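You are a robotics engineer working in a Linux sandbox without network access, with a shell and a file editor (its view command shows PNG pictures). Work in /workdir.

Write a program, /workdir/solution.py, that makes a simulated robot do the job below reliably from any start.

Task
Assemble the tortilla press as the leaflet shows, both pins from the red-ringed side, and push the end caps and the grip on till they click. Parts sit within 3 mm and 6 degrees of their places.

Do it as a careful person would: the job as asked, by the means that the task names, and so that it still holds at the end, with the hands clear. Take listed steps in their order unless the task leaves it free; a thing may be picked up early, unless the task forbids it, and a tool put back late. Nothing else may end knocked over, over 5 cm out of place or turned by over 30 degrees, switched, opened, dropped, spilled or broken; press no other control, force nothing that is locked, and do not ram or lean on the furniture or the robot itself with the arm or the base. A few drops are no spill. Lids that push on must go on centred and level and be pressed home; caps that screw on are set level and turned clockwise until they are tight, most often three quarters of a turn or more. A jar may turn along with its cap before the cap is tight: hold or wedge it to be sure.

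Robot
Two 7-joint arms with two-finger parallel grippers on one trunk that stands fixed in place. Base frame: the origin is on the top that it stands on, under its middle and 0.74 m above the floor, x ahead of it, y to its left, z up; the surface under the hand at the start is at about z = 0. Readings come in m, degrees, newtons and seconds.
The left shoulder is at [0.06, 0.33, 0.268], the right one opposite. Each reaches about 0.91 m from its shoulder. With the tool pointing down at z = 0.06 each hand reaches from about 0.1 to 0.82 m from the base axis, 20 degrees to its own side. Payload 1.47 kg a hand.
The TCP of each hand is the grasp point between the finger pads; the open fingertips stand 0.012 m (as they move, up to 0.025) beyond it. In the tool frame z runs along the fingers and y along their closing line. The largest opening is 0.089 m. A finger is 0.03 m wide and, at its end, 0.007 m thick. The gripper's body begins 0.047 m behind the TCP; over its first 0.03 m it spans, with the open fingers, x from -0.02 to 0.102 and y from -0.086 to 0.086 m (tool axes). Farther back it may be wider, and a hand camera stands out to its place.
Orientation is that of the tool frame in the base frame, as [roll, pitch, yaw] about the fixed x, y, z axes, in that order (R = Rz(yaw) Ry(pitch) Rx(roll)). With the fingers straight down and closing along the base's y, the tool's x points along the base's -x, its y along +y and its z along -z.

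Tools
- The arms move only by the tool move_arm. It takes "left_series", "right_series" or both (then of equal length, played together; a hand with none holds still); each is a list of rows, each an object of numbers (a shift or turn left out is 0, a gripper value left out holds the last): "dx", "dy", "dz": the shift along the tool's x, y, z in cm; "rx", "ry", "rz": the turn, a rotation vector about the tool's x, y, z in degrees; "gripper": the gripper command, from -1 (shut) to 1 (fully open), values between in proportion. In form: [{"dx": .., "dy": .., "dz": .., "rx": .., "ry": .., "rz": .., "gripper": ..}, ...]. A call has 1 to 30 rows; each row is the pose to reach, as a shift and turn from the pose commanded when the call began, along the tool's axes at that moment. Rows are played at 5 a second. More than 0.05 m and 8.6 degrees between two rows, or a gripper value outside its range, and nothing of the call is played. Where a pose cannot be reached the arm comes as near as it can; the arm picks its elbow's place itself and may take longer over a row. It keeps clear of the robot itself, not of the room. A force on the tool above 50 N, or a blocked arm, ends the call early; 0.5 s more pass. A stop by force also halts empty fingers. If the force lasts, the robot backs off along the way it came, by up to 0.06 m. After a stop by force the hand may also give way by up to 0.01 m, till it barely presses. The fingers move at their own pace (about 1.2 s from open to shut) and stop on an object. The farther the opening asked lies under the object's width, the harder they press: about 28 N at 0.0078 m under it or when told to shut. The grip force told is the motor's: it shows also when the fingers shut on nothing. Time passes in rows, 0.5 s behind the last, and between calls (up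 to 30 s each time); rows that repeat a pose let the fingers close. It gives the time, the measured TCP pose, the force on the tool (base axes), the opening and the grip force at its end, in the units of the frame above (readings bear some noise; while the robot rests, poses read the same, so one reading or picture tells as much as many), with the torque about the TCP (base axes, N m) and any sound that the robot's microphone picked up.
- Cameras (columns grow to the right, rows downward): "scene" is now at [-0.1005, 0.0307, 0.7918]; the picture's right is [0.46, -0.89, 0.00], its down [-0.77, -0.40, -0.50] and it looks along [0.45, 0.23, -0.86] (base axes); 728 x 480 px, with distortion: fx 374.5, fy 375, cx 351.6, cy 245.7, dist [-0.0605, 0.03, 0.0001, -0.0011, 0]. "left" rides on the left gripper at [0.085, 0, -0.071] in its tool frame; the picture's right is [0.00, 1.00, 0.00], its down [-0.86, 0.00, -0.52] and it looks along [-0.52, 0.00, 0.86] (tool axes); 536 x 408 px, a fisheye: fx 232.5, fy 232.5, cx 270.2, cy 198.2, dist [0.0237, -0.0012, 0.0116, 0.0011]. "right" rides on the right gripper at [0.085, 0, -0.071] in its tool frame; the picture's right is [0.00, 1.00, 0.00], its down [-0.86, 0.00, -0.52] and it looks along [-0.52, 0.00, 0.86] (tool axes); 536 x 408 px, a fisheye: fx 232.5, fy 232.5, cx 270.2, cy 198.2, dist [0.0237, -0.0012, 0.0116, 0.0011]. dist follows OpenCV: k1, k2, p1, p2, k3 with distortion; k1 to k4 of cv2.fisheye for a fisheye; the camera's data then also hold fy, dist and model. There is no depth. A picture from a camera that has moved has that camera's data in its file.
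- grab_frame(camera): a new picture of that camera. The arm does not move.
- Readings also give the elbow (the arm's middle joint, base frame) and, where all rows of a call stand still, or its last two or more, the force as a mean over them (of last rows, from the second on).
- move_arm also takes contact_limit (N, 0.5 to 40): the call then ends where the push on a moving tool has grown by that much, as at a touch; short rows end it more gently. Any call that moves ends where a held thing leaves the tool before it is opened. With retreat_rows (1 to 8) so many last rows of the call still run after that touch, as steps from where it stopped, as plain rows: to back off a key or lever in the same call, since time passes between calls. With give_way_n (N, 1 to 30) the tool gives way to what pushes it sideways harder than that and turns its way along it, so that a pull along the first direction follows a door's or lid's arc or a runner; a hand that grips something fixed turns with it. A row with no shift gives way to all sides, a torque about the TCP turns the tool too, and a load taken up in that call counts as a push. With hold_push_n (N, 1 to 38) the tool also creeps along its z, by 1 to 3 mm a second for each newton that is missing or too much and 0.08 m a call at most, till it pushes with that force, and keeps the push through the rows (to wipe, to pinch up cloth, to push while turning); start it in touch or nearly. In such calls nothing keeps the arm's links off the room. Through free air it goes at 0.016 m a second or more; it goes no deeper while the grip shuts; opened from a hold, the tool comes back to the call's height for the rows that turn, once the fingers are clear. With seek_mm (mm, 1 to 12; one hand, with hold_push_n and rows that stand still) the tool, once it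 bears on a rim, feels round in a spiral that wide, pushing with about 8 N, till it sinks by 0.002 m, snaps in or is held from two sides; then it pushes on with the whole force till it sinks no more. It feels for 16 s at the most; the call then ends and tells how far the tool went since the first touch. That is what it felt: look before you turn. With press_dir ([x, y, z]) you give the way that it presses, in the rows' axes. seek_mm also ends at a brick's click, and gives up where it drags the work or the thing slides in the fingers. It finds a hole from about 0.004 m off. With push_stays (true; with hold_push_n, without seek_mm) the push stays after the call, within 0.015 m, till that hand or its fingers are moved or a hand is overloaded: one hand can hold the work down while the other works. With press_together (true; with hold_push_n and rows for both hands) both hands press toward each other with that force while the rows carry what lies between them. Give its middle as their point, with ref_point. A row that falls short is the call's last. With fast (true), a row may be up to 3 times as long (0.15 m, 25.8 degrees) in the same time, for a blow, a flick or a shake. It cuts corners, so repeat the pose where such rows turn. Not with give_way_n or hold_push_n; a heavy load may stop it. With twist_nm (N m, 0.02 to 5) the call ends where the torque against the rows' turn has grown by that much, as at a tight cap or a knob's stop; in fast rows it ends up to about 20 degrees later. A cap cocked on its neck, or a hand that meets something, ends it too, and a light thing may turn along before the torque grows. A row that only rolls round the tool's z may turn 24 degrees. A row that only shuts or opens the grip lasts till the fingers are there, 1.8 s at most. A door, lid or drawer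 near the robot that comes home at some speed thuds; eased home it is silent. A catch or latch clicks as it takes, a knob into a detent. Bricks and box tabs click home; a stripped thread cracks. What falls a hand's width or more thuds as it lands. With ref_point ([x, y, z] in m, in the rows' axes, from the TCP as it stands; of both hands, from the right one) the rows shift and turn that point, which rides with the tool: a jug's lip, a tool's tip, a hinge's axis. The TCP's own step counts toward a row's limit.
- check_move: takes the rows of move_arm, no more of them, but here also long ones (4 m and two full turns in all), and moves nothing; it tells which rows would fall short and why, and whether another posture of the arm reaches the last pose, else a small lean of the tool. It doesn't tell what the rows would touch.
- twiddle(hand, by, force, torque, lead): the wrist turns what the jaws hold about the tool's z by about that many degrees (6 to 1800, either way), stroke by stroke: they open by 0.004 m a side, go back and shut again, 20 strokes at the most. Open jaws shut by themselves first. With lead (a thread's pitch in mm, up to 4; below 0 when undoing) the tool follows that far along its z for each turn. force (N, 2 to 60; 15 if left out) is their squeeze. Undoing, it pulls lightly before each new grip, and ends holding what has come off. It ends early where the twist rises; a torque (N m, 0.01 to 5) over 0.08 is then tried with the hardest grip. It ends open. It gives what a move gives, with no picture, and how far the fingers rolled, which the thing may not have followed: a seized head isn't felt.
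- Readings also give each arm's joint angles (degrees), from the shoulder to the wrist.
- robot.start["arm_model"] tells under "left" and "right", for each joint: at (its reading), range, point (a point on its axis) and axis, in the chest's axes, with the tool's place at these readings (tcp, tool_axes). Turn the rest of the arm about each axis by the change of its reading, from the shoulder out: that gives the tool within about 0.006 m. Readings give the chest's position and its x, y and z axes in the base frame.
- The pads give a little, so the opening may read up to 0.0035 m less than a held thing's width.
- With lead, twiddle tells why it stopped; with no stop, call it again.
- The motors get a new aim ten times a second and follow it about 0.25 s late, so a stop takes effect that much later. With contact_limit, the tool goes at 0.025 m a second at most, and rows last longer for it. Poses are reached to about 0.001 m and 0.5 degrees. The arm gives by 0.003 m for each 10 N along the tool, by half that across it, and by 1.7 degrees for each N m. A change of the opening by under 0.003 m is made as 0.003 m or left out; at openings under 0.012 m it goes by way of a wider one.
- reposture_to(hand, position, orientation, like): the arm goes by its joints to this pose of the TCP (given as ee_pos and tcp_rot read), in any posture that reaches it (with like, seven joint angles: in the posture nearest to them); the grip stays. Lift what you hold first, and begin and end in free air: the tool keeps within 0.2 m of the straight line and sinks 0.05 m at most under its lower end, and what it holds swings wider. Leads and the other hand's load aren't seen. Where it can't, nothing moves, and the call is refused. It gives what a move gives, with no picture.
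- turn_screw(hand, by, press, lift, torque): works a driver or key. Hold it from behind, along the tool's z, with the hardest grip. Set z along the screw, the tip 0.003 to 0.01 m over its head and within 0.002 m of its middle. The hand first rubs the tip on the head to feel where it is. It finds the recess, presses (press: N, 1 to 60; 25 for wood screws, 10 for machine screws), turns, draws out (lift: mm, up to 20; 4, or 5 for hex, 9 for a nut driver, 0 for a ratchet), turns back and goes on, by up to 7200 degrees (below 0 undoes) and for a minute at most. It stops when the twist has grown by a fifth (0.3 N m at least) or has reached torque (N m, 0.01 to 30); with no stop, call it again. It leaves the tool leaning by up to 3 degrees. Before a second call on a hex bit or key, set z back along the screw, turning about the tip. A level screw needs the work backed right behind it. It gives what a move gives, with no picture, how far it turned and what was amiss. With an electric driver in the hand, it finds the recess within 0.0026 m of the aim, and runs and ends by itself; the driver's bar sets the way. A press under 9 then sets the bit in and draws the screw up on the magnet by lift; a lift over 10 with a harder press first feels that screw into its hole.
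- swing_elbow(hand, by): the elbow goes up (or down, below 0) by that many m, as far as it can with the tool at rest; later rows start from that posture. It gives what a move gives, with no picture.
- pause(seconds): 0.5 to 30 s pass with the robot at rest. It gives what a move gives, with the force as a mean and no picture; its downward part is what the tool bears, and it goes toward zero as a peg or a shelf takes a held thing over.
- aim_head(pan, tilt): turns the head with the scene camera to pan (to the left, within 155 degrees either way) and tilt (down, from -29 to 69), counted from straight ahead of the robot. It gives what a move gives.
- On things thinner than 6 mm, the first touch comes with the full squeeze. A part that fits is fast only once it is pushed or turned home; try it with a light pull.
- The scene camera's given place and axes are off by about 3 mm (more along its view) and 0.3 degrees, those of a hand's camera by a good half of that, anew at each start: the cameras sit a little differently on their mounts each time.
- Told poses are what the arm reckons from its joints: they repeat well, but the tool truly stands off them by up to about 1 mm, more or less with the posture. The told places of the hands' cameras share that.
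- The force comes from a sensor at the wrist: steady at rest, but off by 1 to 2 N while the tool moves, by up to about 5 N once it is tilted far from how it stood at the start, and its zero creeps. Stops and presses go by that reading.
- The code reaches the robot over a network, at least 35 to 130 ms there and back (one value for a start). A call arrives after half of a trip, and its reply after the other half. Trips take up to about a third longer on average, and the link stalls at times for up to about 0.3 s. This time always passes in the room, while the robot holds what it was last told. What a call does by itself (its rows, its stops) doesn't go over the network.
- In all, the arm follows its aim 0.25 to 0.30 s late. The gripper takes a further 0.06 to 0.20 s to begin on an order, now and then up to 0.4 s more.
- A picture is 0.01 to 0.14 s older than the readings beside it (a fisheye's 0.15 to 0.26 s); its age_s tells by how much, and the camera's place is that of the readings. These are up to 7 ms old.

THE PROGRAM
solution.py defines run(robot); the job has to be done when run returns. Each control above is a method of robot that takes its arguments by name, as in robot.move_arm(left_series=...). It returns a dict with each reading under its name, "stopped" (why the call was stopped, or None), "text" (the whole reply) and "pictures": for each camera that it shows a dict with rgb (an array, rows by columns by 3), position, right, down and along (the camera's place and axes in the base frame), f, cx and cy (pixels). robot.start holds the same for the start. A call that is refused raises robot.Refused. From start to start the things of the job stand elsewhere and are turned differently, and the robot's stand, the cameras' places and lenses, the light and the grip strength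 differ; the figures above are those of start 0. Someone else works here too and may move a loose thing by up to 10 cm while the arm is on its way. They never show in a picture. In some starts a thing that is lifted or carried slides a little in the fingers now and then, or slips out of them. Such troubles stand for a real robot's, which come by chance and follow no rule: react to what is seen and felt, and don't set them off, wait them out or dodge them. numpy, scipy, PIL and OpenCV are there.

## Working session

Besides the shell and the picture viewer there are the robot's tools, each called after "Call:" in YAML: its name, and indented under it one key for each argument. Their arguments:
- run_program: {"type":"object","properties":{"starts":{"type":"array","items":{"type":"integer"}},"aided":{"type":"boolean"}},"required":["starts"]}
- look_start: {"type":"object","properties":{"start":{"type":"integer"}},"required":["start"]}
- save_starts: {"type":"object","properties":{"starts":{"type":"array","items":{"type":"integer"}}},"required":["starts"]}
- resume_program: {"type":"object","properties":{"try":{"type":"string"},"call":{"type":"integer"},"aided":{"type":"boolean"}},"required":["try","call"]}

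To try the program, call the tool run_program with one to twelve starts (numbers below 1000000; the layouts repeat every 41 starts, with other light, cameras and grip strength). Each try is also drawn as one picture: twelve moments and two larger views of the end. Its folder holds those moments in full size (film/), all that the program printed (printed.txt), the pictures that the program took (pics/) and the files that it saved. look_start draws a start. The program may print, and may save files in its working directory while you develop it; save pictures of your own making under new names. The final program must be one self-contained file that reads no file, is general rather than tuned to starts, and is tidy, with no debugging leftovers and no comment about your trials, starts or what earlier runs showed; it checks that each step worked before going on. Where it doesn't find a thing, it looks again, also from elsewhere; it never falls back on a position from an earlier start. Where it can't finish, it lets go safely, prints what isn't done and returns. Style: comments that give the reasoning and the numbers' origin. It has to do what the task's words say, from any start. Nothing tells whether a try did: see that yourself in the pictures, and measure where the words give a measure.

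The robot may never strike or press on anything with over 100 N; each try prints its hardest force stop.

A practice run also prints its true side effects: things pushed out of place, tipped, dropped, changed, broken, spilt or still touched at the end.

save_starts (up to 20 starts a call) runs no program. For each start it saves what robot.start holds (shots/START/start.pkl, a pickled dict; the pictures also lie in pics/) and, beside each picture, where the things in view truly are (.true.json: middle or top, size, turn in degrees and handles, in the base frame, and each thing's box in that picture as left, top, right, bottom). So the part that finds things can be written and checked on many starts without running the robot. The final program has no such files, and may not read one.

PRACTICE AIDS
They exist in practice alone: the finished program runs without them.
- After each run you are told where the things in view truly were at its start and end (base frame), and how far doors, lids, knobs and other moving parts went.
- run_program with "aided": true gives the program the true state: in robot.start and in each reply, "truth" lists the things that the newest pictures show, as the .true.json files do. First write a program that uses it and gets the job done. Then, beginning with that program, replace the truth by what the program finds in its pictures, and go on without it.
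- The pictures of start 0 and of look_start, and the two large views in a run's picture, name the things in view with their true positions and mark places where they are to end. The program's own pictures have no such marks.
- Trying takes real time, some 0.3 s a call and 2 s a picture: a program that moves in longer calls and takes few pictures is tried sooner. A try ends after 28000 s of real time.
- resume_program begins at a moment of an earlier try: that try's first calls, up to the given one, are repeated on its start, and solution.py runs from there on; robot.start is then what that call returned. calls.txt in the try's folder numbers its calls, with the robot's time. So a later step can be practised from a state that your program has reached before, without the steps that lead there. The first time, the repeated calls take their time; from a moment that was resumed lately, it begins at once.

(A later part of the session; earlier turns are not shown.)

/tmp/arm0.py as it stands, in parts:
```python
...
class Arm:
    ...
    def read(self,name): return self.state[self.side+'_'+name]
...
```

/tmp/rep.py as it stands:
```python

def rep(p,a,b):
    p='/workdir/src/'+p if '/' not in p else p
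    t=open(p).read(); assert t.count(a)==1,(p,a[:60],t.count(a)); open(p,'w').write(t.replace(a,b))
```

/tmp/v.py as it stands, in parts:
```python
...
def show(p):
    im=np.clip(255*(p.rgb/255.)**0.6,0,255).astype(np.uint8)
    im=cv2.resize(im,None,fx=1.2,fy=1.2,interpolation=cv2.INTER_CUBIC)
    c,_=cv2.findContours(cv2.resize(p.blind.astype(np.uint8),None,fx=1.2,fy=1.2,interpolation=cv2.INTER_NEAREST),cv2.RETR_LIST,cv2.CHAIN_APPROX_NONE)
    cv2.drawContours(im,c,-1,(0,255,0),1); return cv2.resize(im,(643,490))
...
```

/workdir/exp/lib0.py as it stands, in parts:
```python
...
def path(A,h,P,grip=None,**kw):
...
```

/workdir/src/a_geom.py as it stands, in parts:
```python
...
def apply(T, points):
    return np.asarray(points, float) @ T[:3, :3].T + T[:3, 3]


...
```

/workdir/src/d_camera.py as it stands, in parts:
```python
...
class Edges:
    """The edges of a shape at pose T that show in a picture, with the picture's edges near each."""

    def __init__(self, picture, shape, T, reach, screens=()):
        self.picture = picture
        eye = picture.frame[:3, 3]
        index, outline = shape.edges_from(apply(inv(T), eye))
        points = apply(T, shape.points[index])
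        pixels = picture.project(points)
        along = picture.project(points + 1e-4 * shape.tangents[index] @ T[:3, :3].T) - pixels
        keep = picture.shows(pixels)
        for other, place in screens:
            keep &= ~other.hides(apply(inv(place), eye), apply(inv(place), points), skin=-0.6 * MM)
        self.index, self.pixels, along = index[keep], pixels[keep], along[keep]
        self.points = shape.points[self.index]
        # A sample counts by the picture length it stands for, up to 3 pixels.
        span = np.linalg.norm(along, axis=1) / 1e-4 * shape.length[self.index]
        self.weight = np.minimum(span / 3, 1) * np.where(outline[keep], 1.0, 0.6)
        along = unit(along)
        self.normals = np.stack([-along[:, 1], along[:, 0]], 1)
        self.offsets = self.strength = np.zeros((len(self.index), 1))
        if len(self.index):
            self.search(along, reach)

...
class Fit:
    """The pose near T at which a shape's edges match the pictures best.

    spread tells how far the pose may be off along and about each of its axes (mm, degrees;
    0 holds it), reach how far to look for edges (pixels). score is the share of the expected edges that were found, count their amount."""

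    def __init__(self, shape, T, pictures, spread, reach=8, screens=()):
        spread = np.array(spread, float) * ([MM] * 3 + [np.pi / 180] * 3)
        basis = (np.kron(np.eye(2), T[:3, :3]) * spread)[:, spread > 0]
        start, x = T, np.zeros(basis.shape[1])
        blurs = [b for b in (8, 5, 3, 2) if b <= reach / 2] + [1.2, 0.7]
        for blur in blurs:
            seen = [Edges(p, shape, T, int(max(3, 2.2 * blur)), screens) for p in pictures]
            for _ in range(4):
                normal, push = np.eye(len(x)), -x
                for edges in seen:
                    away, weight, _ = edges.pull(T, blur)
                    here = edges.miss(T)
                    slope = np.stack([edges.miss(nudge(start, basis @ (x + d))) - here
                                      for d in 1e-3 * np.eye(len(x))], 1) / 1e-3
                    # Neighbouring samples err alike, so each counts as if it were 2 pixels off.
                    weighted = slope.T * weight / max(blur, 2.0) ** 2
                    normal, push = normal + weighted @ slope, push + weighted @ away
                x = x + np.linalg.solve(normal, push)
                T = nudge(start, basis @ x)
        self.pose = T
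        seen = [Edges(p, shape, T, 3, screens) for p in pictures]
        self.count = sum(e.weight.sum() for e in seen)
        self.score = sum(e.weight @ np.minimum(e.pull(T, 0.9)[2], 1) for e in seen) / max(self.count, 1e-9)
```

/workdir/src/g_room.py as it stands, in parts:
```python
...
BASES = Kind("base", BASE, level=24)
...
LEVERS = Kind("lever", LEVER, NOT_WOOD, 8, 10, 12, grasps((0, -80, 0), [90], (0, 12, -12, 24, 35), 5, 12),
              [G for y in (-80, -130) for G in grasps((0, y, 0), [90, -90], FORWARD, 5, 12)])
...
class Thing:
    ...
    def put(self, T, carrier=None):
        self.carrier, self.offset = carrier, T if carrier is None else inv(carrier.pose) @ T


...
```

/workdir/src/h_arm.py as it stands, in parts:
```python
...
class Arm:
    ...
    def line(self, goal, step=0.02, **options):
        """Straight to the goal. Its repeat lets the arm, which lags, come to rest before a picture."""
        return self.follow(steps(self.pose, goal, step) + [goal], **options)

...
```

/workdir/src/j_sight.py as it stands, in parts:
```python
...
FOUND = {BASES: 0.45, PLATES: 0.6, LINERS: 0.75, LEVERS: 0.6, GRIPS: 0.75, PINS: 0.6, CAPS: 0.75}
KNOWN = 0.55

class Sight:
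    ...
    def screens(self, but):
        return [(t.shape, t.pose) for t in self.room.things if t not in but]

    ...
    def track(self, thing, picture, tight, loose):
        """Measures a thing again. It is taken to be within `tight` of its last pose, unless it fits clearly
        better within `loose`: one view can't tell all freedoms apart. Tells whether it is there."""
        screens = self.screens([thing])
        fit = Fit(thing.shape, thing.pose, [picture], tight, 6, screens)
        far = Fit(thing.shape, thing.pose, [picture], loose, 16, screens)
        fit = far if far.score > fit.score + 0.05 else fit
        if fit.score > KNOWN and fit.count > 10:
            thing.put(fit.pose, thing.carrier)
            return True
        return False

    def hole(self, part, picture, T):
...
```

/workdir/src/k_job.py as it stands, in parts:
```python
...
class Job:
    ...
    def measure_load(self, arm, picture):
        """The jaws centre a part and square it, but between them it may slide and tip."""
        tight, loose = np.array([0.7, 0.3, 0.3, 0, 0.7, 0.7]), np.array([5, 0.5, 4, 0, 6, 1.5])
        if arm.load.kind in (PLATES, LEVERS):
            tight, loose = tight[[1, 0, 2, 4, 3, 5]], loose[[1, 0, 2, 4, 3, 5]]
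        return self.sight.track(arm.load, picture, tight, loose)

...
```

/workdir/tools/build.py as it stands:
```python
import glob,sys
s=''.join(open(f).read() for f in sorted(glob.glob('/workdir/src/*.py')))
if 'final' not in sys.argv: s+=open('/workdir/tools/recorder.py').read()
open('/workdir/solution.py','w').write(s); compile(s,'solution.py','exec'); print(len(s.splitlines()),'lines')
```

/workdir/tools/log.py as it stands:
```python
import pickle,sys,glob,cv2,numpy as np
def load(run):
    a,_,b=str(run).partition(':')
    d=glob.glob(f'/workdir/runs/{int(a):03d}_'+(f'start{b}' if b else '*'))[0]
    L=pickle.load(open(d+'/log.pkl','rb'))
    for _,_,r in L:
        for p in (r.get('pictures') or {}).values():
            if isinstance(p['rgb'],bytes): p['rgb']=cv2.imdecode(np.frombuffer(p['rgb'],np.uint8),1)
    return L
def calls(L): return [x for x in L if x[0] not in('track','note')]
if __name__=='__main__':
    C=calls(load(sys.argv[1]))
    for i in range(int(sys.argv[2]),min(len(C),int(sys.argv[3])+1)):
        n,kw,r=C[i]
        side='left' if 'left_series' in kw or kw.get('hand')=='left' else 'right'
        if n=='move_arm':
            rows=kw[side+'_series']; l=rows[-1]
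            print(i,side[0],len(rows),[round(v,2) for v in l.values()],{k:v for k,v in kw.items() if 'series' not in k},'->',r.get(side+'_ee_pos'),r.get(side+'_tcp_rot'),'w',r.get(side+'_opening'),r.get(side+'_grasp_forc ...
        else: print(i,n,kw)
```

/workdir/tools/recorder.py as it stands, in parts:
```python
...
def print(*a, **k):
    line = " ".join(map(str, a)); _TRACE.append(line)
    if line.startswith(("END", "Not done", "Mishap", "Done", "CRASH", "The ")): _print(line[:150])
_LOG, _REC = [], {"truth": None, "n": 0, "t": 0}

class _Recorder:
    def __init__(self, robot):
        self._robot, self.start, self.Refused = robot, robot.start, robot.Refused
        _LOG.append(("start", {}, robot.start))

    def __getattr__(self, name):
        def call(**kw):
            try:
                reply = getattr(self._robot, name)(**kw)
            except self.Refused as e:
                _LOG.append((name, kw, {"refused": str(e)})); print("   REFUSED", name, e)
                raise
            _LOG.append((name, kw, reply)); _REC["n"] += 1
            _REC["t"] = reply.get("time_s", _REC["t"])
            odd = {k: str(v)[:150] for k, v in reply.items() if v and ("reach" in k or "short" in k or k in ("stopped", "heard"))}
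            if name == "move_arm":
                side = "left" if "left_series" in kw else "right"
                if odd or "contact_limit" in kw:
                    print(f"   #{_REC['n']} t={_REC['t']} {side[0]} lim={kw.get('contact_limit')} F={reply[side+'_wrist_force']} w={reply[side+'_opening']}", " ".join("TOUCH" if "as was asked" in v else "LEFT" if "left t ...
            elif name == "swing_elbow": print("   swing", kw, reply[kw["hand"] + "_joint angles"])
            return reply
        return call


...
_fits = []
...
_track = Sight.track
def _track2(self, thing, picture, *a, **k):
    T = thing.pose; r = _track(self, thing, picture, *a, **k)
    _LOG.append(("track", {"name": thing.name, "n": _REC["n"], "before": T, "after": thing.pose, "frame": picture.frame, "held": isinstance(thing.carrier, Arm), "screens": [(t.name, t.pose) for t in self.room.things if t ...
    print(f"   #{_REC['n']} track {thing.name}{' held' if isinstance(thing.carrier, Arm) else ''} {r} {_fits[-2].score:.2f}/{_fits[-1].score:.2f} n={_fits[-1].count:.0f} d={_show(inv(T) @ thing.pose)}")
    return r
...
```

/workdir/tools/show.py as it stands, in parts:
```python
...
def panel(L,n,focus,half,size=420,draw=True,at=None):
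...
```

View /tmp/show.png

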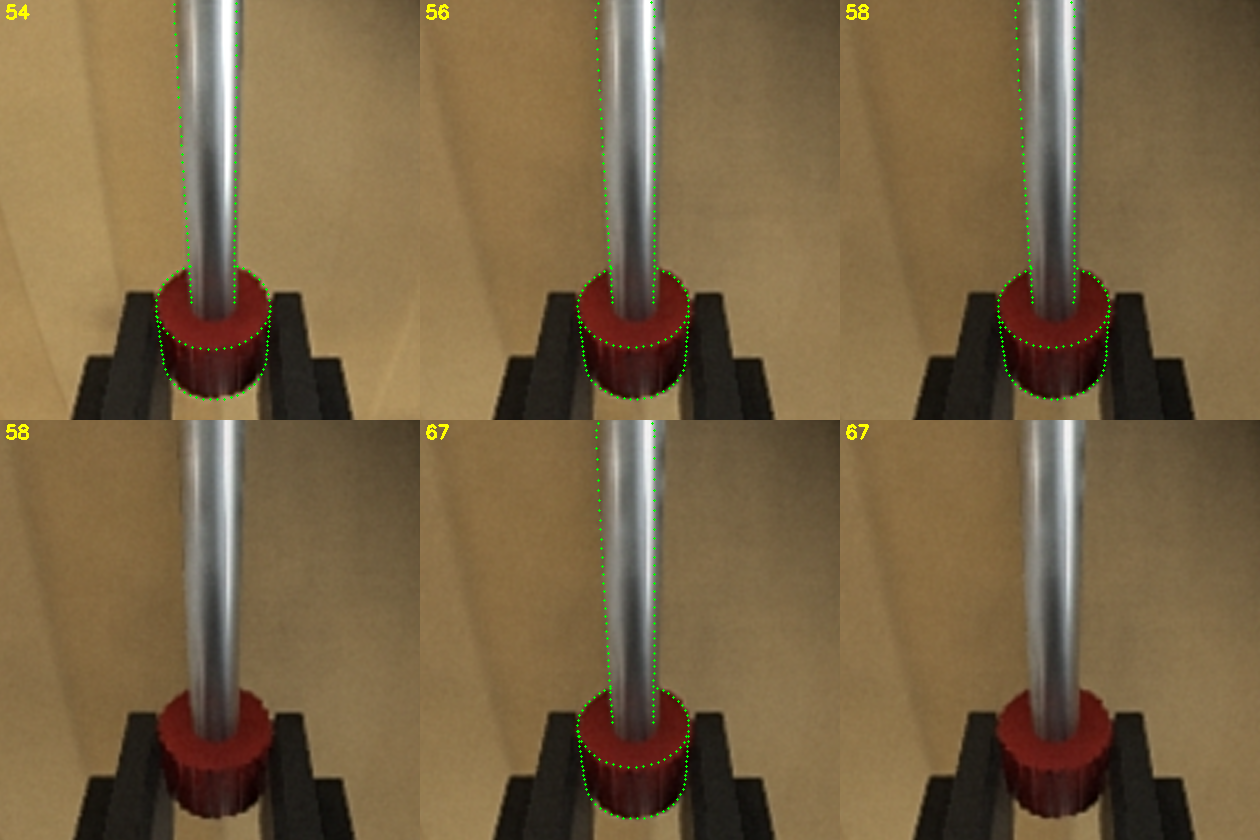

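```bash
cd /workdir && export OMP_NUM_THREADS=1 OPENBLAS_NUM_THREADS=1; cat > /tmp/a.py <<'E'
import sys; sys.path.insert(0,'/workdir/tools')
from show import *
ims=[]
for run,ns in (('16:22',(58,)),('16:0',(68,77))):
    L=load(run)
    for n in ns: ims.append([panel(L,n,'pin',115,draw=d,at=np.array([-0.045,0,0])) for d in (True,False)])
cv2.imwrite('/tmp/show.png',np.hstack([np.vstack(i) for i in ims])[...,::-1])
E
python3 /tmp/a.py; python3 tools/log.py 16:0 67 79 | cut -c1-220
```

```text
67 r 14 [0.35, -0.11, 5.5, 0.21, -3.55, -0.07] {'contact_limit': 5} -> [0.2439, 0.1432, 0.0576] [179.9, 3.5, 91.2] w 0.0195 27.7 F [-0.1, 0.0, -0.5] 121.9   
68 grab_frame {'camera': 'right'}
69 r 3 [-0.02, -0.07, 0.03, 0.11, -0.18, -0.02] {'contact_limit': 5} -> [0.2436, 0.1426, 0.0566] [-179.7, 3.8, 91.3] w 0.0195 27.6 F [-0.3, 0.2, 0.0] 123.7   
70 r 19 [6.89, -0.0, -0.43, 0.0, 0.0, 0.0] {'contact_limit': 5} -> [0.2431, 0.1516, 0.0565] [-179.7, 3.8, 91.3] w 0.0195 27.5 F [0.2, 0.2, -0.3] 125.2 stopped in row 5 (right hand): the force on the tool changed  
71 r 4 [-0.88, -0.03, -0.02, -0.29, 0.21, 0.07] {'contact_limit': 10} -> [0.243, 0.1429, 0.0582] [179.9, 3.5, 91.2] w 0.0195 27.8 F [-0.1, 0.1, -0.7] 126.7   
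72 r 5 [-0.39, -0.0, -6.26, 0.0, 0.0, 0.0] {} -> [0.2422, 0.1427, 0.1206] [179.9, 3.5, 91.3] w 0.0195 28.2 F [0.3, 0.2, -0.9] 128.3   
73 l 1 [0.0, 0.0, 0.0, 0.0, 0.0, 0.0, 1.0] {} -> [0.4201, 0.3309, 0.2805] [-179.9, 0.1, 42.0] w 0.0887 0.1 F [0.2, -0.2, 0.1] 129.2   
74 r 2 [0.04, 0.0, 0.6, 0.0, 0.0, 0.0] {} -> [0.2424, 0.1429, 0.1148] [179.9, 3.4, 91.3] w 0.0195 27.9 F [0.3, -0.1, -0.5] 130.2   
75 grab_frame {'camera': 'right'}
76 r 14 [0.49, -0.01, 5.71, 0.14, -0.39, 0.28] {'contact_limit': 5} -> [0.2425, 0.1441, 0.0568] [179.9, 4.2, 91.3] w 0.0195 27.6 F [-0.2, 0.1, -0.7] 134.0   
77 grab_frame {'camera': 'right'}
78 r 3 [0.02, -0.02, -0.07, 0.12, 0.26, 0.54] {'contact_limit': 5} -> [0.2427, 0.1441, 0.0579] [-179.7, 3.8, 90.8] w 0.0195 27.3 F [-0.1, 0.1, -0.6] 135.5   
79 r 19 [6.88, -0.02, -0.47, 0.0, 0.0, 0.0] {'contact_limit': 5} -> [0.2414, 0.2124, 0.0575] [-179.7, 3.9, 90.8] w 0.0192 27.9 F [-0.2, -1.4, -2.4] 140.0   
```

View /tmp/show.png

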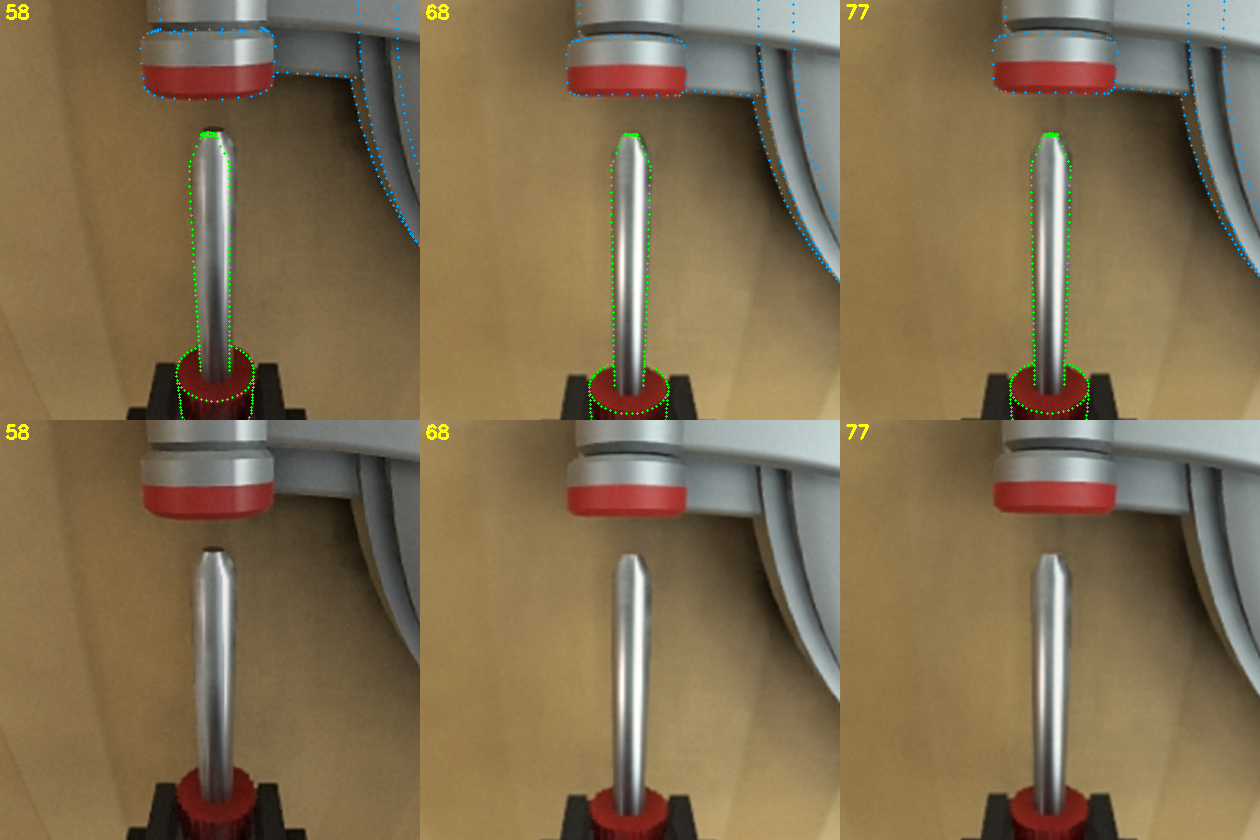

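```bash
cd /workdir && export OMP_NUM_THREADS=1 OPENBLAS_NUM_THREADS=1; python3 -c "
import json;print(json.dumps(json.load(open('shots/0/pics/000_scene.true.json')))[:900])"; sed -n '/make_reach/,$p' runs/016_start10/trace.txt | cut -c1-140 | grep -v "lim=" | awk 'NR<12 || /Mishap|lever|check|seated|#21[0-9]/' | head -70; python3 tools/show.py 16:0 cap 110 99 99r 104
```

```text
{"time_s": 0.0, "things": [{"name": "tortilla press base", "centre": [0.356, 0.252, 0.036], "size": [0.176, 0.251, 0.072], "yaw": -88.0, "tilt": 0, "foot_top_z": [0.0, 0.072], "box": [322, 174, 394, 270]}, {"name": "press liner", "centre": [0.331, 0.042, 0.011], "size": [0.192, 0.159, 0.022], "yaw": -176.0, "tilt": 0, "foot_top_z": [0.0, 0.022], "box": [400, 235, 467, 308]}, {"name": "pressing plate", "centre": [0.391, 0.467, 0.013], "size": [0.168, 0.208, 0.026], "yaw": -179.0, "tilt": 0, "foot_top_z": [0.0, 0.026], "box": [273, 165, 329, 215]}, {"name": "press lever", "centre": [0.352, 0.607, 0.008], "size": [0.012, 0.016, 0.242], "yaw": -90.0, "tilt": 90, "foot_top_z": [0.0, 0.016], "box": [254, 147, 267, 160]}, {"name": "press pin", "centre": [0.525, -0.005, 0.02], "size": [0.02, 0.02, 0.077], "yaw": -11.0, "tilt": 90, "foot_top_z": [0.008, 0.032], "box": [465, 205, 494, 224]}, {"nam
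#43 t=71.8 make_reachable 
   #45 track base True 0.80/0.82 n=189 d=(0.7 -0.4 -0.1 | 0.0 0.0 0.2)
   #53 track base True 0.93/0.93 n=251 d=(-0.9 0.7 0.1 | 0.0 0.0 -0.1)
#53 t=108.8 inspect pin
   #55 search pin(413.9 -145.9 19.5 | 0.0 0.0 -88.1)
#55 t=111.5 pick pin right lean 12 at (413.9 -145.9 19.5 | 0.0 0.0 -88.1)
   #57 track pin True 0.85/0.84 n=45 d=(-1.8 -0.7 0.0 | 0.0 0.0 0.5)
#61 t=122.0 present right
   #63 track pin held True 0.94/0.92 n=102 d=(0.5 -0.1 -0.1 | -0.0 0.1 -0.3)
   #63 track base True 0.86/0.86 n=104 d=(0.7 0.4 0.0 | 0.0 0.0 0.3)
   #65 track pin held True 0.88/0.87 n=101 d=(0.3 0.0 -0.1 | -0.0 0.0 -0.0)
   seated pin True (-0.8 -0.1 -0.3 | 0.0 0.0 0.4)
Mishap: the right arm has no free way
   seated cap True (0.3 0.2 -0.0 | 0.0 0.0 -0.0)
#109 t=211.9 inspect lever
   #111 search lever(444.9 623.5 8.0 | 0.0 0.0 -82.7)
#111 t=214.8 pick lever left lean 0 at (444.9 623.5 8.0 | 0.0 0.0 -82.7)
   #113 track lever True 0.94/0.93 n=176 d=(1.1 -0.5 0.0 | 0.0 0.0 -0.4)
   #120 track lever held False 0.54/0.57 n=99 d=(0.0 0.0 0.0 | 0.0 0.0 0.0)
Mishap: the lever doesn't sit in the fingers as it should
   #123 track lever held True 0.60/0.60 n=106 d=(0.0 -0.4 0.0 | -0.0 -0.0 -0.1)
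   #125 track lever held True 0.57/0.59 n=109 d=(-0.0 -0.1 -0.0 | 0.0 -0.0 0.1)
   #130 track lever True 0.67/0.67 n=177 d=(-0.1 0.9 -0.2 | 0.0 0.0 -0.3)
   seated lever True (-0.1 0.9 -0.2 | 0.0 0.0 -0.3)
   seated pin True (-0.7 -0.1 -0.3 | 0.0 0.0 0.5)
   seated cap True (-0.0 0.2 0.0 | 0.0 0.0 -0.0)
   #193 track lever True 0.56/0.61 n=92 d=(-0.3 -1.3 -0.0 | 0.3 -0.0 0.5)
   #195 track lever False 0.40/0.53 n=71 d=(0.0 0.0 0.0 | 0.0 0.0 0.0)
   #202 track lever False 0.46/0.50 n=78 d=(0.0 0.0 0.0 | 0.0 0.0 0.0)
#210 t=380.4 check 
   #213 track base True 0.70/0.70 n=215 d=(0.3 -0.1 -0.1 | 0.0 0.0 -0.4)
   #213 track liner True 0.95/0.97 n=36 d=(-0.5 1.8 0.0 | 0.0 0.0 1.3)
   seated liner True (-1.6 1.1 -0.3 | 0.0 0.0 1.1)
   #213 track plate True 0.90/0.90 n=200 d=(-1.5 3.4 0.0 | 0.0 0.0 -0.3)
   seated plate False (-2.2 3.8 -0.8 | 0.0 0.0 0.2)
   #213 track lever True 0.60/0.60 n=176 d=(0.0 3.0 -0.0 | 0.0 0.0 -0.2)
   seated lever False (-0.5 2.6 -0.2 | 0.3 -0.0 0.0)
The lever may have shifted
   #213 track grip True 0.96/0.99 n=43 d=(1.4 0.4 0.0 | 0.0 0.0 0.1)
   seated grip True (1.4 0.4 -0.0 | 0.0 0.0 0.1)
   #213 track pin True 0.33/0.86 n=15 d=(-3.9 3.4 0.0 | 0.0 0.0 0.3)
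   seated pin False (-2.7 3.6 -0.4 | 0.0 0.0 0.7)
   #213 track pin True 0.94/0.96 n=23 d=(-1.7 3.5 0.0 | 0.0 0.0 0.2)
   seated pin False (-0.2 3.5 -0.3 | 0.0 0.0 0.6)
   #213 track cap True 0.79/0.98 n=20 d=(-2.6 3.9 0.0 | 0.0 0.0 -0.6)
   seated cap False (-2.5 4.6 -0.2 | 0.0 0.0 -0.6)
   #213 track cap True 0.97/0.97 n=32 d=(-0.0 3.3 0.0 | 0.0 0.0 -0.2)
   seated cap False (-0.3 3.7 -0.0 | 0.0 0.0 -0.2)
```

View /tmp/show.png

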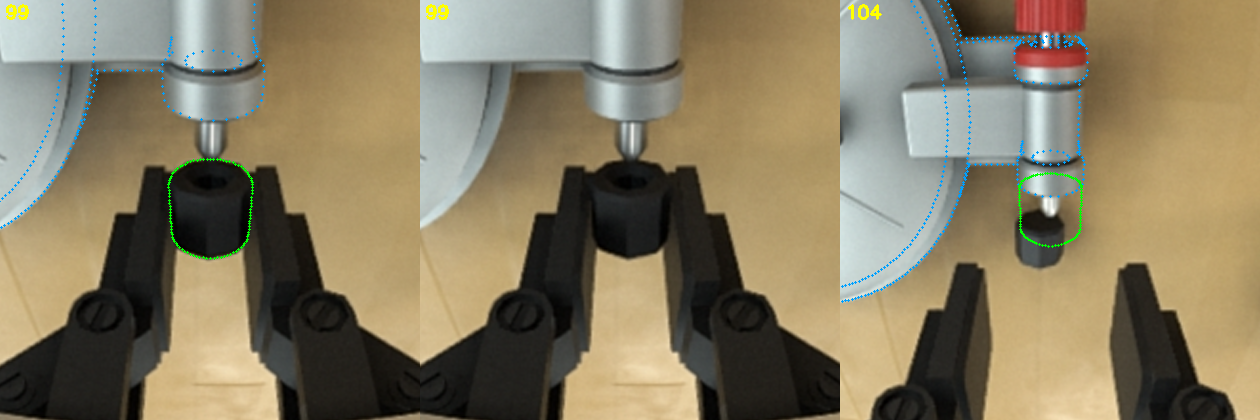

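```bash
cd /workdir && export OMP_NUM_THREADS=1 OPENBLAS_NUM_THREADS=1; python3 - <<'E'
exec(open('/tmp/rep.py').read())
rep('d_camera.py','''    """The edges of a shape at pose T that show in a picture, with the picture's edges near each."""

    def __init__(self, picture, shape, T, reach, screens=()):
        self.picture = picture
        eye = picture.frame[:3, 3]
''','''    """The edges of a shape at pose T @ offset that show in a picture, with the picture's edges near each."""

    def __init__(self, picture, shape, T, reach, screens=(), offset=np.eye(4)):
        self.picture = picture
        eye, T = picture.frame[:3, 3], T @ offset
''')
rep('d_camera.py','''        self.points = shape.points[self.index]
''','''        self.points = apply(offset, shape.points[self.index])
''')
rep('d_camera.py','''    spread tells how far the pose may be off along and about each of its axes (mm, degrees;
    0 holds it), reach how far to look for edges (pixels). score is the share of the expected edges that were found, count their amount."""

    def __init__(self, shape, T, pictures, spread, reach=8, screens=()):
''','''    spread tells how far the pose may be off along and about each of its axes (mm, degrees; 0 holds it),
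    reach how far to look for edges (pixels). Screens (shape, pose) hide edges; riders (shape, offset) move
    along and count too. score is the share of the expected edges that were found, count their amount."""

    def __init__(self, shape, T, pictures, spread, reach=8, screens=(), riders=()):
        def edges_near(reach):
            bodies = [(shape, np.eye(4)), *riders]
            return [Edges(picture, own, T, reach, [*screens, *((s, T @ o) for s, o in bodies if o is not offset)], offset)
                    for picture in pictures for own, offset in bodies]

''')
rep('d_camera.py','''seen = [Edges(p, shape, T, int(max(3, 2.2 * blur)), screens) for p in pictures]''','''seen = edges_near(int(max(3, 2.2 * blur)))''')
rep('d_camera.py','''seen = [Edges(p, shape, T, 3, screens) for p in pictures]''','''seen = edges_near(3)''')
rep('j_sight.py','''        screens = self.screens([thing])
        fit = Fit(thing.shape, thing.pose, [picture], tight, 6, screens)
        far = Fit(thing.shape, thing.pose, [picture], loose, 16, screens)
        fit = far if far.score > fit.score + 0.05 else fit
        if fit.score > KNOWN and fit.count > 10:
            thing.put(fit.pose, thing.carrier)
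            return True
        return False
''','''        riders = [part for part in self.room.parts if part.carrier is thing]
        fit, far = (Fit(thing.shape, thing.pose, [picture], spread, reach, self.screens([thing] + riders),
                        [(part.shape, part.offset) for part in riders]) for spread, reach in ((tight, 6), (loose, 16)))
        fit = far if far.score > fit.score + 0.05 else fit
        if fit.score < KNOWN.get(thing.kind, 0.6) or fit.count < 10:
            return False
        thing.put(fit.pose, thing.carrier)
        if riders:
            # What lies on the base helps to know it again, but has play on it.
            thing.put(Fit(thing.shape, thing.pose, [picture], tight, 4, self.screens([thing])).pose)
        return True
''')
rep('j_sight.py','KNOWN = 0.55','KNOWN = {LEVERS: 0.4, BASES: 0.55}')
rep('k_job.py','''np.array([0.7, 0.3, 0.3, 0, 0.7, 0.7]), np.array([5, 0.5, 4, 0, 6, 1.5])''','''np.array([0.4, 0.3, 0.7, 0, 0.5, 0.5]), np.array([1, 0.5, 6, 0, 1.5, 1])''')
rep('/workdir/tools/recorder.py','''    if line.startswith(("END"''','''    if line.startswith("Mishap") and _JOB: _LOG.append(("note", {"n": _REC["n"], "text": line, "state": _state()}, {}))
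    if line.startswith(("END"''')
rep('/workdir/tools/recorder.py','''class _Recorder:''','''_JOB = []
def _state():
    job = _JOB[0]; room = job.room
    return {"things": [(t.name, None if t.offset is None else t.pose, t.carrier and getattr(t.carrier, "side", "base"), t.inspected) for t in [room.leaflet, room.rest, room.base] + room.parts],
            "table": room.table and (room.table.frame, room.table.half), "arms": {s: (a.pose, a.gripping) for s, a in job.arms.items()}, "mounts": dict(job.sight.mounts)}
_job_init = Job.__init__
def _job(self, robot):
    _job_init(self, robot); _JOB[:] = [self]
Job.__init__ = _job


class _Recorder:''')
rep('/workdir/tools/recorder.py','''    T = thing.pose; r = _track(self, thing, picture, *a, **k)
''','''    T = thing.pose; del _fits[:]; r = _track(self, thing, picture, *a, **k)
''')
rep('/workdir/tools/recorder.py','''{_fits[-2].score:.2f}/{_fits[-1].score:.2f} n={_fits[-1].count:.0f} d=''','''{'/'.join('%.2f' % f.score for f in _fits)} n={_fits[-1].count:.0f} d=''')
rep('/workdir/tools/recorder.py','''"blind": np.packbits(picture.blind)}''','''"blind": np.packbits(picture.blind), "ok": r, "scores": [f.score for f in _fits], "hand": getattr(thing.carrier, "side", None) and thing.carrier.pose}''')
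E
python3 tools/build.py
```

```text
1830 lines
```

Call:
run_program:
  starts: [0,1,2,3,4,5,6,7]
  aided: true

```text
start 0: the program ran to its end; ended at 427 s after 248 calls; force stops 0; side effects: none; picture: runs/017_start0/film.png
truly, at the start (base frame, m): tortilla press base middle [0.356, 0.252, 0.036], turned -88.0 degrees; press liner middle [0.331, 0.042, 0.011], turned -176.0 degrees; pressing plate middle [0.391, 0.467, 0.013], turned -179.0 degrees; press lever middle [0.352, 0.607, 0.008], turned -90.0 degrees; press pin middle [0.525, -0.005, 0.02], turned -11.0 degrees; press pin middle [0.583, -0.016, 0.02], turned 169.0 degrees; lever grip middle [0.416, 0.666, 0.011], turned -70.0 degrees; end cap middle [0.393, -0.125, 0.01], turned -118.0 degrees; end cap middle [0.185, -0.05, 0.01], turned -69.0 degrees; pin rest middle [0.555, -0.004, 0.011], turned -101.0 degrees; leaflet middle [0.645, 0.292, 0.133], turned -92.0 degrees
truly, at the end (base frame, m): tortilla press base middle [0.359, 0.252, 0.036], turned -89.0 degrees; press liner middle [0.359, 0.236, 0.035], turned -89.0 degrees; pressing plate middle [0.339, 0.251, 0.041], turned -89.0 degrees; press lever middle [0.361, 0.251, 0.062], turned -89.0 degrees; press pin middle [0.474, 0.252, 0.061], turned 1.0 degrees; press pin middle [0.244, 0.248, 0.038], turned -179.0 degrees; lever grip middle [0.262, 0.249, 0.062], turned -89.0 degrees; end cap middle [0.244, 0.282, 0.038], turned 1.0 degrees; end cap middle [0.474, 0.286, 0.061], turned 1.0 degrees; pin rest middle [0.555, -0.004, 0.011], turned -100.0 degrees; leaflet middle [0.645, 0.292, 0.133], turned -92.0 degrees
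truly, parts that move: stove front left knob turns from 180 (shut) to 0 (open) degrees: 180 at the start, 180 to 180 on the way, 180 at the end
Mishap: the plate slipped out of the fingers
Mishap: the plate stopped above its seat
Mishap: the cap doesn't sit in the fingers as it should
Mishap: the cap doesn't sit in the fingers as it should
Done: the press is assembled.
END calls=248 t=426.9 cpu=26

start 1: the program ran to its end; ended at 67 s after 64 calls; force stops 0; side effects: none; picture: runs/017_start1/film.png
truly, at the start (base frame, m): tortilla press base middle [0.396, -0.132, 0.036], turned -43.0 degrees; press liner middle [0.529, -0.263, 0.011], turned -135.0 degrees; pressing plate middle [0.168, -0.044, 0.013], turned -42.0 degrees; press lever middle [0.146, 0.127, 0.008], turned -50.0 degrees; press pin middle [0.631, -0.353, 0.02], turned 30.0 degrees; press pin middle [0.683, -0.323, 0.02], turned -150.0 degrees; lever grip middle [0.053, 0.19, 0.011], turned -27.0 degrees; end cap middle [0.414, -0.424, 0.01], turned -79.0 degrees; end cap middle [0.614, -0.477, 0.01], turned -32.0 degrees; leaflet middle [0.573, 0.087, 0.133], turned -42.0 degrees; pin rest middle [0.654, -0.332, 0.011], turned -60.0 degrees
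truly, at the end (base frame, m): tortilla press base middle [0.396, -0.132, 0.036], turned -43.0 degrees; press liner middle [0.529, -0.263, 0.011], turned -135.0 degrees; pressing plate middle [0.168, -0.044, 0.013], turned -42.0 degrees; press lever middle [0.146, 0.127, 0.008], turned -50.0 degrees; press pin middle [0.631, -0.353, 0.02], turned 30.0 degrees; press pin middle [0.683, -0.323, 0.02], turned -150.0 degrees; lever grip middle [0.053, 0.19, 0.011], turned -27.0 degrees; end cap middle [0.414, -0.424, 0.01], turned -79.0 degrees; end cap middle [0.614, -0.477, 0.01], turned -32.0 degrees; leaflet middle [0.573, 0.087, 0.133], turned -42.0 degrees; pin rest middle [0.654, -0.332, 0.011], turned -60.0 degrees
Mishap: the left arm has no free way
Mishap: the left arm has no free way
Mishap: the left arm has no free way
Mishap: the left arm has no free way
Mishap: the left arm has no free way
Mishap: the left arm has no free way
Mishap: the left arm has no free way
Mishap: the left arm has no free way
Not done: find the parts, lay in the liner, lay on the plate, place the press, pin the plate, cap the plate's pin, click the plate's cap, lay in the l
END calls=64 t=67.0 cpu=12

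start 2: the program ran to its end; ended at 179 s after 117 calls; force stops 0; side effects: none; picture: runs/017_start2/film.png
truly, at the start (base frame, m): tortilla press base middle [0.376, -0.168, 0.036], turned -89.0 degrees; press liner middle [0.369, -0.363, 0.011], turned 177.0 degrees; pressing plate middle [0.434, 0.072, 0.013], turned -98.0 degrees; press lever middle [0.506, 0.208, 0.008], turned -92.0 degrees; press pin middle [0.425, -0.505, 0.02], turned -34.0 degrees; press pin middle [0.473, -0.538, 0.02], turned 146.0 degrees; lever grip middle [0.322, 0.216, 0.011], turned -75.0 degrees; end cap middle [0.205, -0.358, 0.01], turned -59.0 degrees; end cap middle [0.221, -0.502, 0.01], turned -80.0 degrees; pin rest middle [0.453, -0.516, 0.011], turned -124.0 degrees; leaflet middle [0.664, -0.151, 0.133], turned -91.0 degrees
truly, at the end (base frame, m): tortilla press base middle [0.376, -0.168, 0.036], turned -89.0 degrees; press liner middle [0.377, -0.184, 0.035], turned -89.0 degrees; pressing plate middle [0.356, -0.169, 0.041], turned -89.0 degrees; press lever middle [0.506, 0.208, 0.008], turned -92.0 degrees; press pin middle [0.424, -0.505, 0.02], turned -34.0 degrees; press pin middle [0.261, -0.172, 0.039], turned -179.0 degrees; lever grip middle [0.322, 0.216, 0.011], turned -75.0 degrees; end cap middle [0.205, -0.358, 0.01], turned -59.0 degrees; end cap middle [0.221, -0.502, 0.01], turned -80.0 degrees; pin rest middle [0.452, -0.516, 0.011], turned -124.0 degrees
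truly, parts that move: stove front left knob turns from 180 (shut) to 0 (open) degrees: 180 at the start, 180 to 180 on the way, 180 at the end
Mishap: the plate slipped out of the fingers
Mishap: the left hand didn't get where it should
Mishap: the left hand didn't get where it should
Mishap: the left hand didn't get where it should
Mishap: the left hand didn't get where it should
Mishap: the left hand didn't get where it should
Mishap: the left hand didn't get where it should
Mishap: the left hand didn't get where it should
Mishap: the left hand didn't get where it should
Not done: cap the plate's pin, click the plate's cap, lay in the lever, pin the lever, cap the lever's pin, click the lever's cap, push on the grip, c
END calls=117 t=179.2 cpu=13

start 3: the program ran to its end; ended at 263 s after 146 calls; force stops 0; side effects: none; picture: runs/017_start3/film.png
truly, at the start (base frame, m): tortilla press base middle [0.308, -0.265, 0.036], turned -91.0 degrees; press liner middle [0.306, -0.454, 0.011], turned 180.0 degrees; pressing plate middle [0.245, -0.045, 0.013], turned 78.0 degrees; press lever middle [0.244, 0.103, 0.008], turned -82.0 degrees; press pin middle [0.321, -0.622, 0.02], turned 12.0 degrees; press pin middle [0.379, -0.61, 0.02], turned -168.0 degrees; lever grip middle [0.387, 0.162, 0.011], turned -98.0 degrees; end cap middle [0.171, -0.605, 0.01], turned -88.0 degrees; end cap middle [0.112, -0.623, 0.01], turned -107.0 degrees; stove front left knob middle [0.086, -0.985, 0.117], turned to 180.0 degrees (shut 180.0, open 0.0); leaflet middle [0.566, -0.113, 0.133], turned -90.0 degrees; pin rest middle [0.349, -0.61, 0.011], turned -78.0 degrees
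truly, at the end (base frame, m): tortilla press base middle [0.307, -0.147, 0.036], turned -136.0 degrees; press liner middle [0.294, -0.159, 0.035], turned -136.0 degrees; pressing plate middle [0.289, -0.131, 0.041], turned -137.0 degrees; press lever middle [0.244, 0.103, 0.008], turned -82.0 degrees; press pin middle [0.321, -0.622, 0.02], turned 12.0 degrees; press pin middle [0.141, -0.072, 0.007], turned 159.0 degrees; lever grip middle [0.387, 0.162, 0.011], turned -98.0 degrees; end cap middle [0.171, -0.605, 0.01], turned -88.0 degrees; end cap middle [0.112, -0.623, 0.01], turned -107.0 degrees; leaflet middle [0.566, -0.113, 0.133], turned -90.0 degrees
truly, parts that move: stove front left knob turns from 180 (shut) to 0 (open) degrees: 180 at the start, 180 to 180 on the way, 180 at the end
Mishap: the left arm has no free way
Mishap: the left arm has no free way
Mishap: the left arm has no free way
Mishap: the left arm has no free way
Mishap: the left arm has no free way
Mishap: the left arm has no free way
Mishap: the left arm has no free way
Mishap: the left arm has no free way
Not done: pin the plate, cap the plate's pin, click the plate's cap, lay in the lever, pin the lever, cap the lever's pin, click the lever's cap, push
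END calls=146 t=263.2 cpu=29

start 4: the program ran to its end; ended at 176 s after 94 calls; force stops 0; side effects: none; picture: runs/017_start4/film.png
truly, at the start (base frame, m): tortilla press base middle [0.269, 0.233, 0.036], turned -88.0 degrees; press liner middle [0.289, 0.04, 0.011], turned -180.0 degrees; pressing plate middle [0.235, 0.46, 0.013], turned -79.0 degrees; press lever middle [0.331, 0.606, 0.008], turned -95.0 degrees; press pin middle [0.326, -0.155, 0.02], turned 3.0 degrees; press pin middle [0.384, -0.152, 0.02], turned -177.0 degrees; lever grip middle [0.292, 0.709, 0.011], turned -107.0 degrees; end cap middle [0.294, -0.083, 0.01], turned -111.0 degrees; end cap middle [0.23, -0.15, 0.01], turned -91.0 degrees; leaflet middle [0.555, 0.183, 0.133], turned -88.0 degrees; pin rest middle [0.355, -0.147, 0.011], turned -87.0 degrees
truly, at the end (base frame, m): tortilla press base middle [0.298, 0.23, 0.036], turned -85.0 degrees; press liner middle [0.196, 0.053, 0.011], turned 0.0 degrees; pressing plate middle [0.235, 0.46, 0.013], turned -79.0 degrees; press lever middle [0.331, 0.606, 0.008], turned -95.0 degrees; press pin middle [0.326, -0.155, 0.02], turned 3.0 degrees; press pin middle [0.384, -0.152, 0.02], turned -177.0 degrees; end cap middle [0.294, -0.083, 0.01], turned -111.0 degrees; end cap middle [0.23, -0.15, 0.01], turned -91.0 degrees; pin rest middle [0.355, -0.147, 0.011], turned -87.0 degrees; leaflet middle [0.555, 0.183, 0.133], turned -88.0 degrees
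Mishap: the liner doesn't sit in the fingers as it should
Mishap: the liner doesn't sit in the fingers as it should
Mishap: the liner slipped out of the fingers
Mishap: the right arm has no free way
Mishap: the right arm has no free way
Mishap: the right arm has no free way
Mishap: the liner slipped out of the fingers
Mishap: the right arm has no free way
Not done: lay in the liner, lay on the plate, place the press, pin the plate, cap the plate's pin, click the plate's cap, lay in the lever, pin the le
END calls=94 t=176.0 cpu=12

start 5: the program ran to its end; ended at 345 s after 187 calls; force stops 0; side effects: none; picture: runs/017_start5/film.png
truly, at the start (base frame, m): tortilla press base middle [0.385, -0.253, 0.036], turned -91.0 degrees; press liner middle [0.406, -0.452, 0.011], turned -180.0 degrees; pressing plate middle [0.357, -0.057, 0.013], turned 90.0 degrees; press lever middle [0.336, 0.068, 0.008], turned -86.0 degrees; press pin middle [0.381, -0.653, 0.02], turned -22.0 degrees; press pin middle [0.435, -0.674, 0.02], turned 159.0 degrees; lever grip middle [0.498, 0.175, 0.011], turned -126.0 degrees; end cap middle [0.192, -0.489, 0.01], turned -80.0 degrees; end cap middle [0.242, -0.606, 0.01], turned -90.0 degrees; stove front left knob middle [0.186, -0.985, 0.117], turned to 180.0 degrees (shut 180.0, open 0.0); leaflet middle [0.639, -0.151, 0.133], turned -90.0 degrees; pin rest middle [0.41, -0.658, 0.011], turned -111.0 degrees
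truly, at the end (base frame, m): tortilla press base middle [0.388, -0.253, 0.036], turned -91.0 degrees; press liner middle [0.388, -0.27, 0.035], turned -91.0 degrees; pressing plate middle [0.368, -0.253, 0.041], turned -91.0 degrees; press lever middle [0.39, -0.254, 0.062], turned -91.0 degrees; press pin middle [0.503, -0.257, 0.062], turned -3.0 degrees; press pin middle [0.273, -0.253, 0.038], turned 179.0 degrees; lever grip middle [0.291, -0.253, 0.062], turned -91.0 degrees; end cap middle [0.504, -0.223, 0.062], turned -13.0 degrees; end cap middle [0.273, -0.219, 0.038], turned -1.0 degrees; leaflet middle [0.639, -0.151, 0.133], turned -90.0 degrees; pin rest middle [0.41, -0.657, 0.011], turned -112.0 degrees
truly, parts that move: stove front left knob turns from 180 (shut) to 0 (open) degrees: 180 at the start, 180 to 180 on the way, 180 at the end
Done: the press is assembled.
END calls=187 t=344.7 cpu=22

start 6: the program ran to its end; ended at 240 s after 148 calls; force stops 0; side effects: none; picture: runs/017_start6/film.png
truly, at the start (base frame, m): tortilla press base middle [0.276, -0.256, 0.036], turned -89.0 degrees; press liner middle [0.263, -0.457, 0.011], turned 175.0 degrees; pressing plate middle [0.208, -0.042, 0.013], turned 180.0 degrees; press lever middle [0.302, 0.101, 0.008], turned -93.0 degrees; press pin middle [0.318, -0.599, 0.02], turned -5.0 degrees; press pin middle [0.377, -0.604, 0.02], turned 175.0 degrees; lever grip middle [0.396, 0.185, 0.011], turned -64.0 degrees; end cap middle [0.235, -0.576, 0.01], turned -85.0 degrees; end cap middle [0.088, -0.576, 0.01], turned -122.0 degrees; leaflet middle [0.553, -0.217, 0.133], turned -96.0 degrees; stove front left knob middle [0.086, -0.985, 0.117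], turned to 180.0 degrees (shut 180.0, open 0.0)
truly, at the end (base frame, m): tortilla press base middle [0.276, -0.256, 0.036], turned -89.0 degrees; press liner middle [0.095, -0.55, 0.026], turned 143.0 degrees; pressing plate middle [0.208, -0.042, 0.013], turned 180.0 degrees; press lever middle [0.302, 0.101, 0.008], turned -93.0 degrees; press pin middle [0.318, -0.599, 0.02], turned -5.0 degrees; press pin middle [0.377, -0.604, 0.02], turned 175.0 degrees; lever grip middle [0.396, 0.185, 0.011], turned -64.0 degrees; pin rest middle [0.348, -0.595, 0.011], turned -95.0 degrees; leaflet middle [0.553, -0.217, 0.133], turned -96.0 degrees
truly, parts that move: stove front left knob turns from 180 (shut) to 0 (open) degrees: 180 at the start, 180 to 180 on the way, 180 at the end
Mishap: the left hand didn't get where it should
Mishap: the left hand didn't get where it should
Mishap: the liner is nowhere to be seen
Mishap: the liner is nowhere to be seen
Mishap: the liner is nowhere to be seen
Mishap: the liner is nowhere to be seen
Mishap: the liner is nowhere to be seen
Mishap: the liner is nowhere to be seen
Not done: lay in the liner, lay on the plate, place the press, pin the plate, cap the plate's pin, click the plate's cap, lay in the lever, pin the le
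END calls=148 t=239.5 cpu=21

start 7: the program ran to its end; ended at 301 s after 173 calls; force stops 0; side effects: press pin0 is still touched; picture: runs/017_start7/film.png
truly, at the start (base frame, m): tortilla press base middle [0.296, 0.242, 0.036], turned -92.0 degrees; press liner middle [0.26, 0.046, 0.011], turned -179.0 degrees; pressing plate middle [0.346, 0.467, 0.013], turned -101.0 degrees; press lever middle [0.339, 0.609, 0.008], turned -94.0 degrees; press pin middle [0.326, -0.123, 0.02], turned -23.0 degrees; press pin middle [0.38, -0.146, 0.02], turned 157.0 degrees; lever grip middle [0.164, 0.553, 0.011], turned -103.0 degrees; end cap middle [0.11, -0.022, 0.01], turned -53.0 degrees; end cap middle [0.198, -0.13, 0.01], turned -54.0 degrees; leaflet middle [0.584, 0.25, 0.133], turned -90.0 degrees; pin rest middle [0.356, -0.128, 0.011], turned -113.0 degrees
truly, at the end (base frame, m): tortilla press base middle [0.288, 0.145, 0.036], turned -89.0 degrees; press liner middle [0.288, 0.13, 0.035], turned -90.0 degrees; pressing plate middle [0.269, 0.146, 0.041], turned -89.0 degrees; press lever middle [0.291, 0.145, 0.062], turned 91.0 degrees; press pin middle [0.405, 0.078, 0.107], turned 6.0 degrees; press pin middle [0.173, 0.142, 0.039], turned -179.0 degrees; end cap middle [0.11, -0.022, 0.01], turned -53.0 degrees; end cap middle [0.173, 0.176, 0.039], turned -179.0 degrees; pin rest middle [0.355, -0.128, 0.011], turned -113.0 degrees; leaflet middle [0.584, 0.25, 0.133], turned -90.0 degrees
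Mishap: the base wasn't where it had been
Mishap: the right hand didn't get where it should
Mishap: the right hand didn't get where it should
Mishap: there is no room to lay the pin down
Mishap: the right hand didn't get where it should
Mishap: there is no room to lay the pin down
Mishap: the right hand didn't get where it should
Mishap: there is no room to lay the pin down
Mishap: the right hand didn't get where it should
Not done: pin the lever, cap the lever's pin, click the lever's cap, push on the grip, check the press
Mishap: there is no room to lay the pin down
Mishap: there is no room to lay the pin down
Mishap: there is no room to lay the pin down
Mishap: there is no room to lay the pin down
Mishap: there is no room to lay the pin down
Mishap: there is no room to lay the pin down
Mishap: there is no room to lay the pin down
Mishap: there is no room to lay the pin down
END calls=173 t=301.1 cpu=30
```

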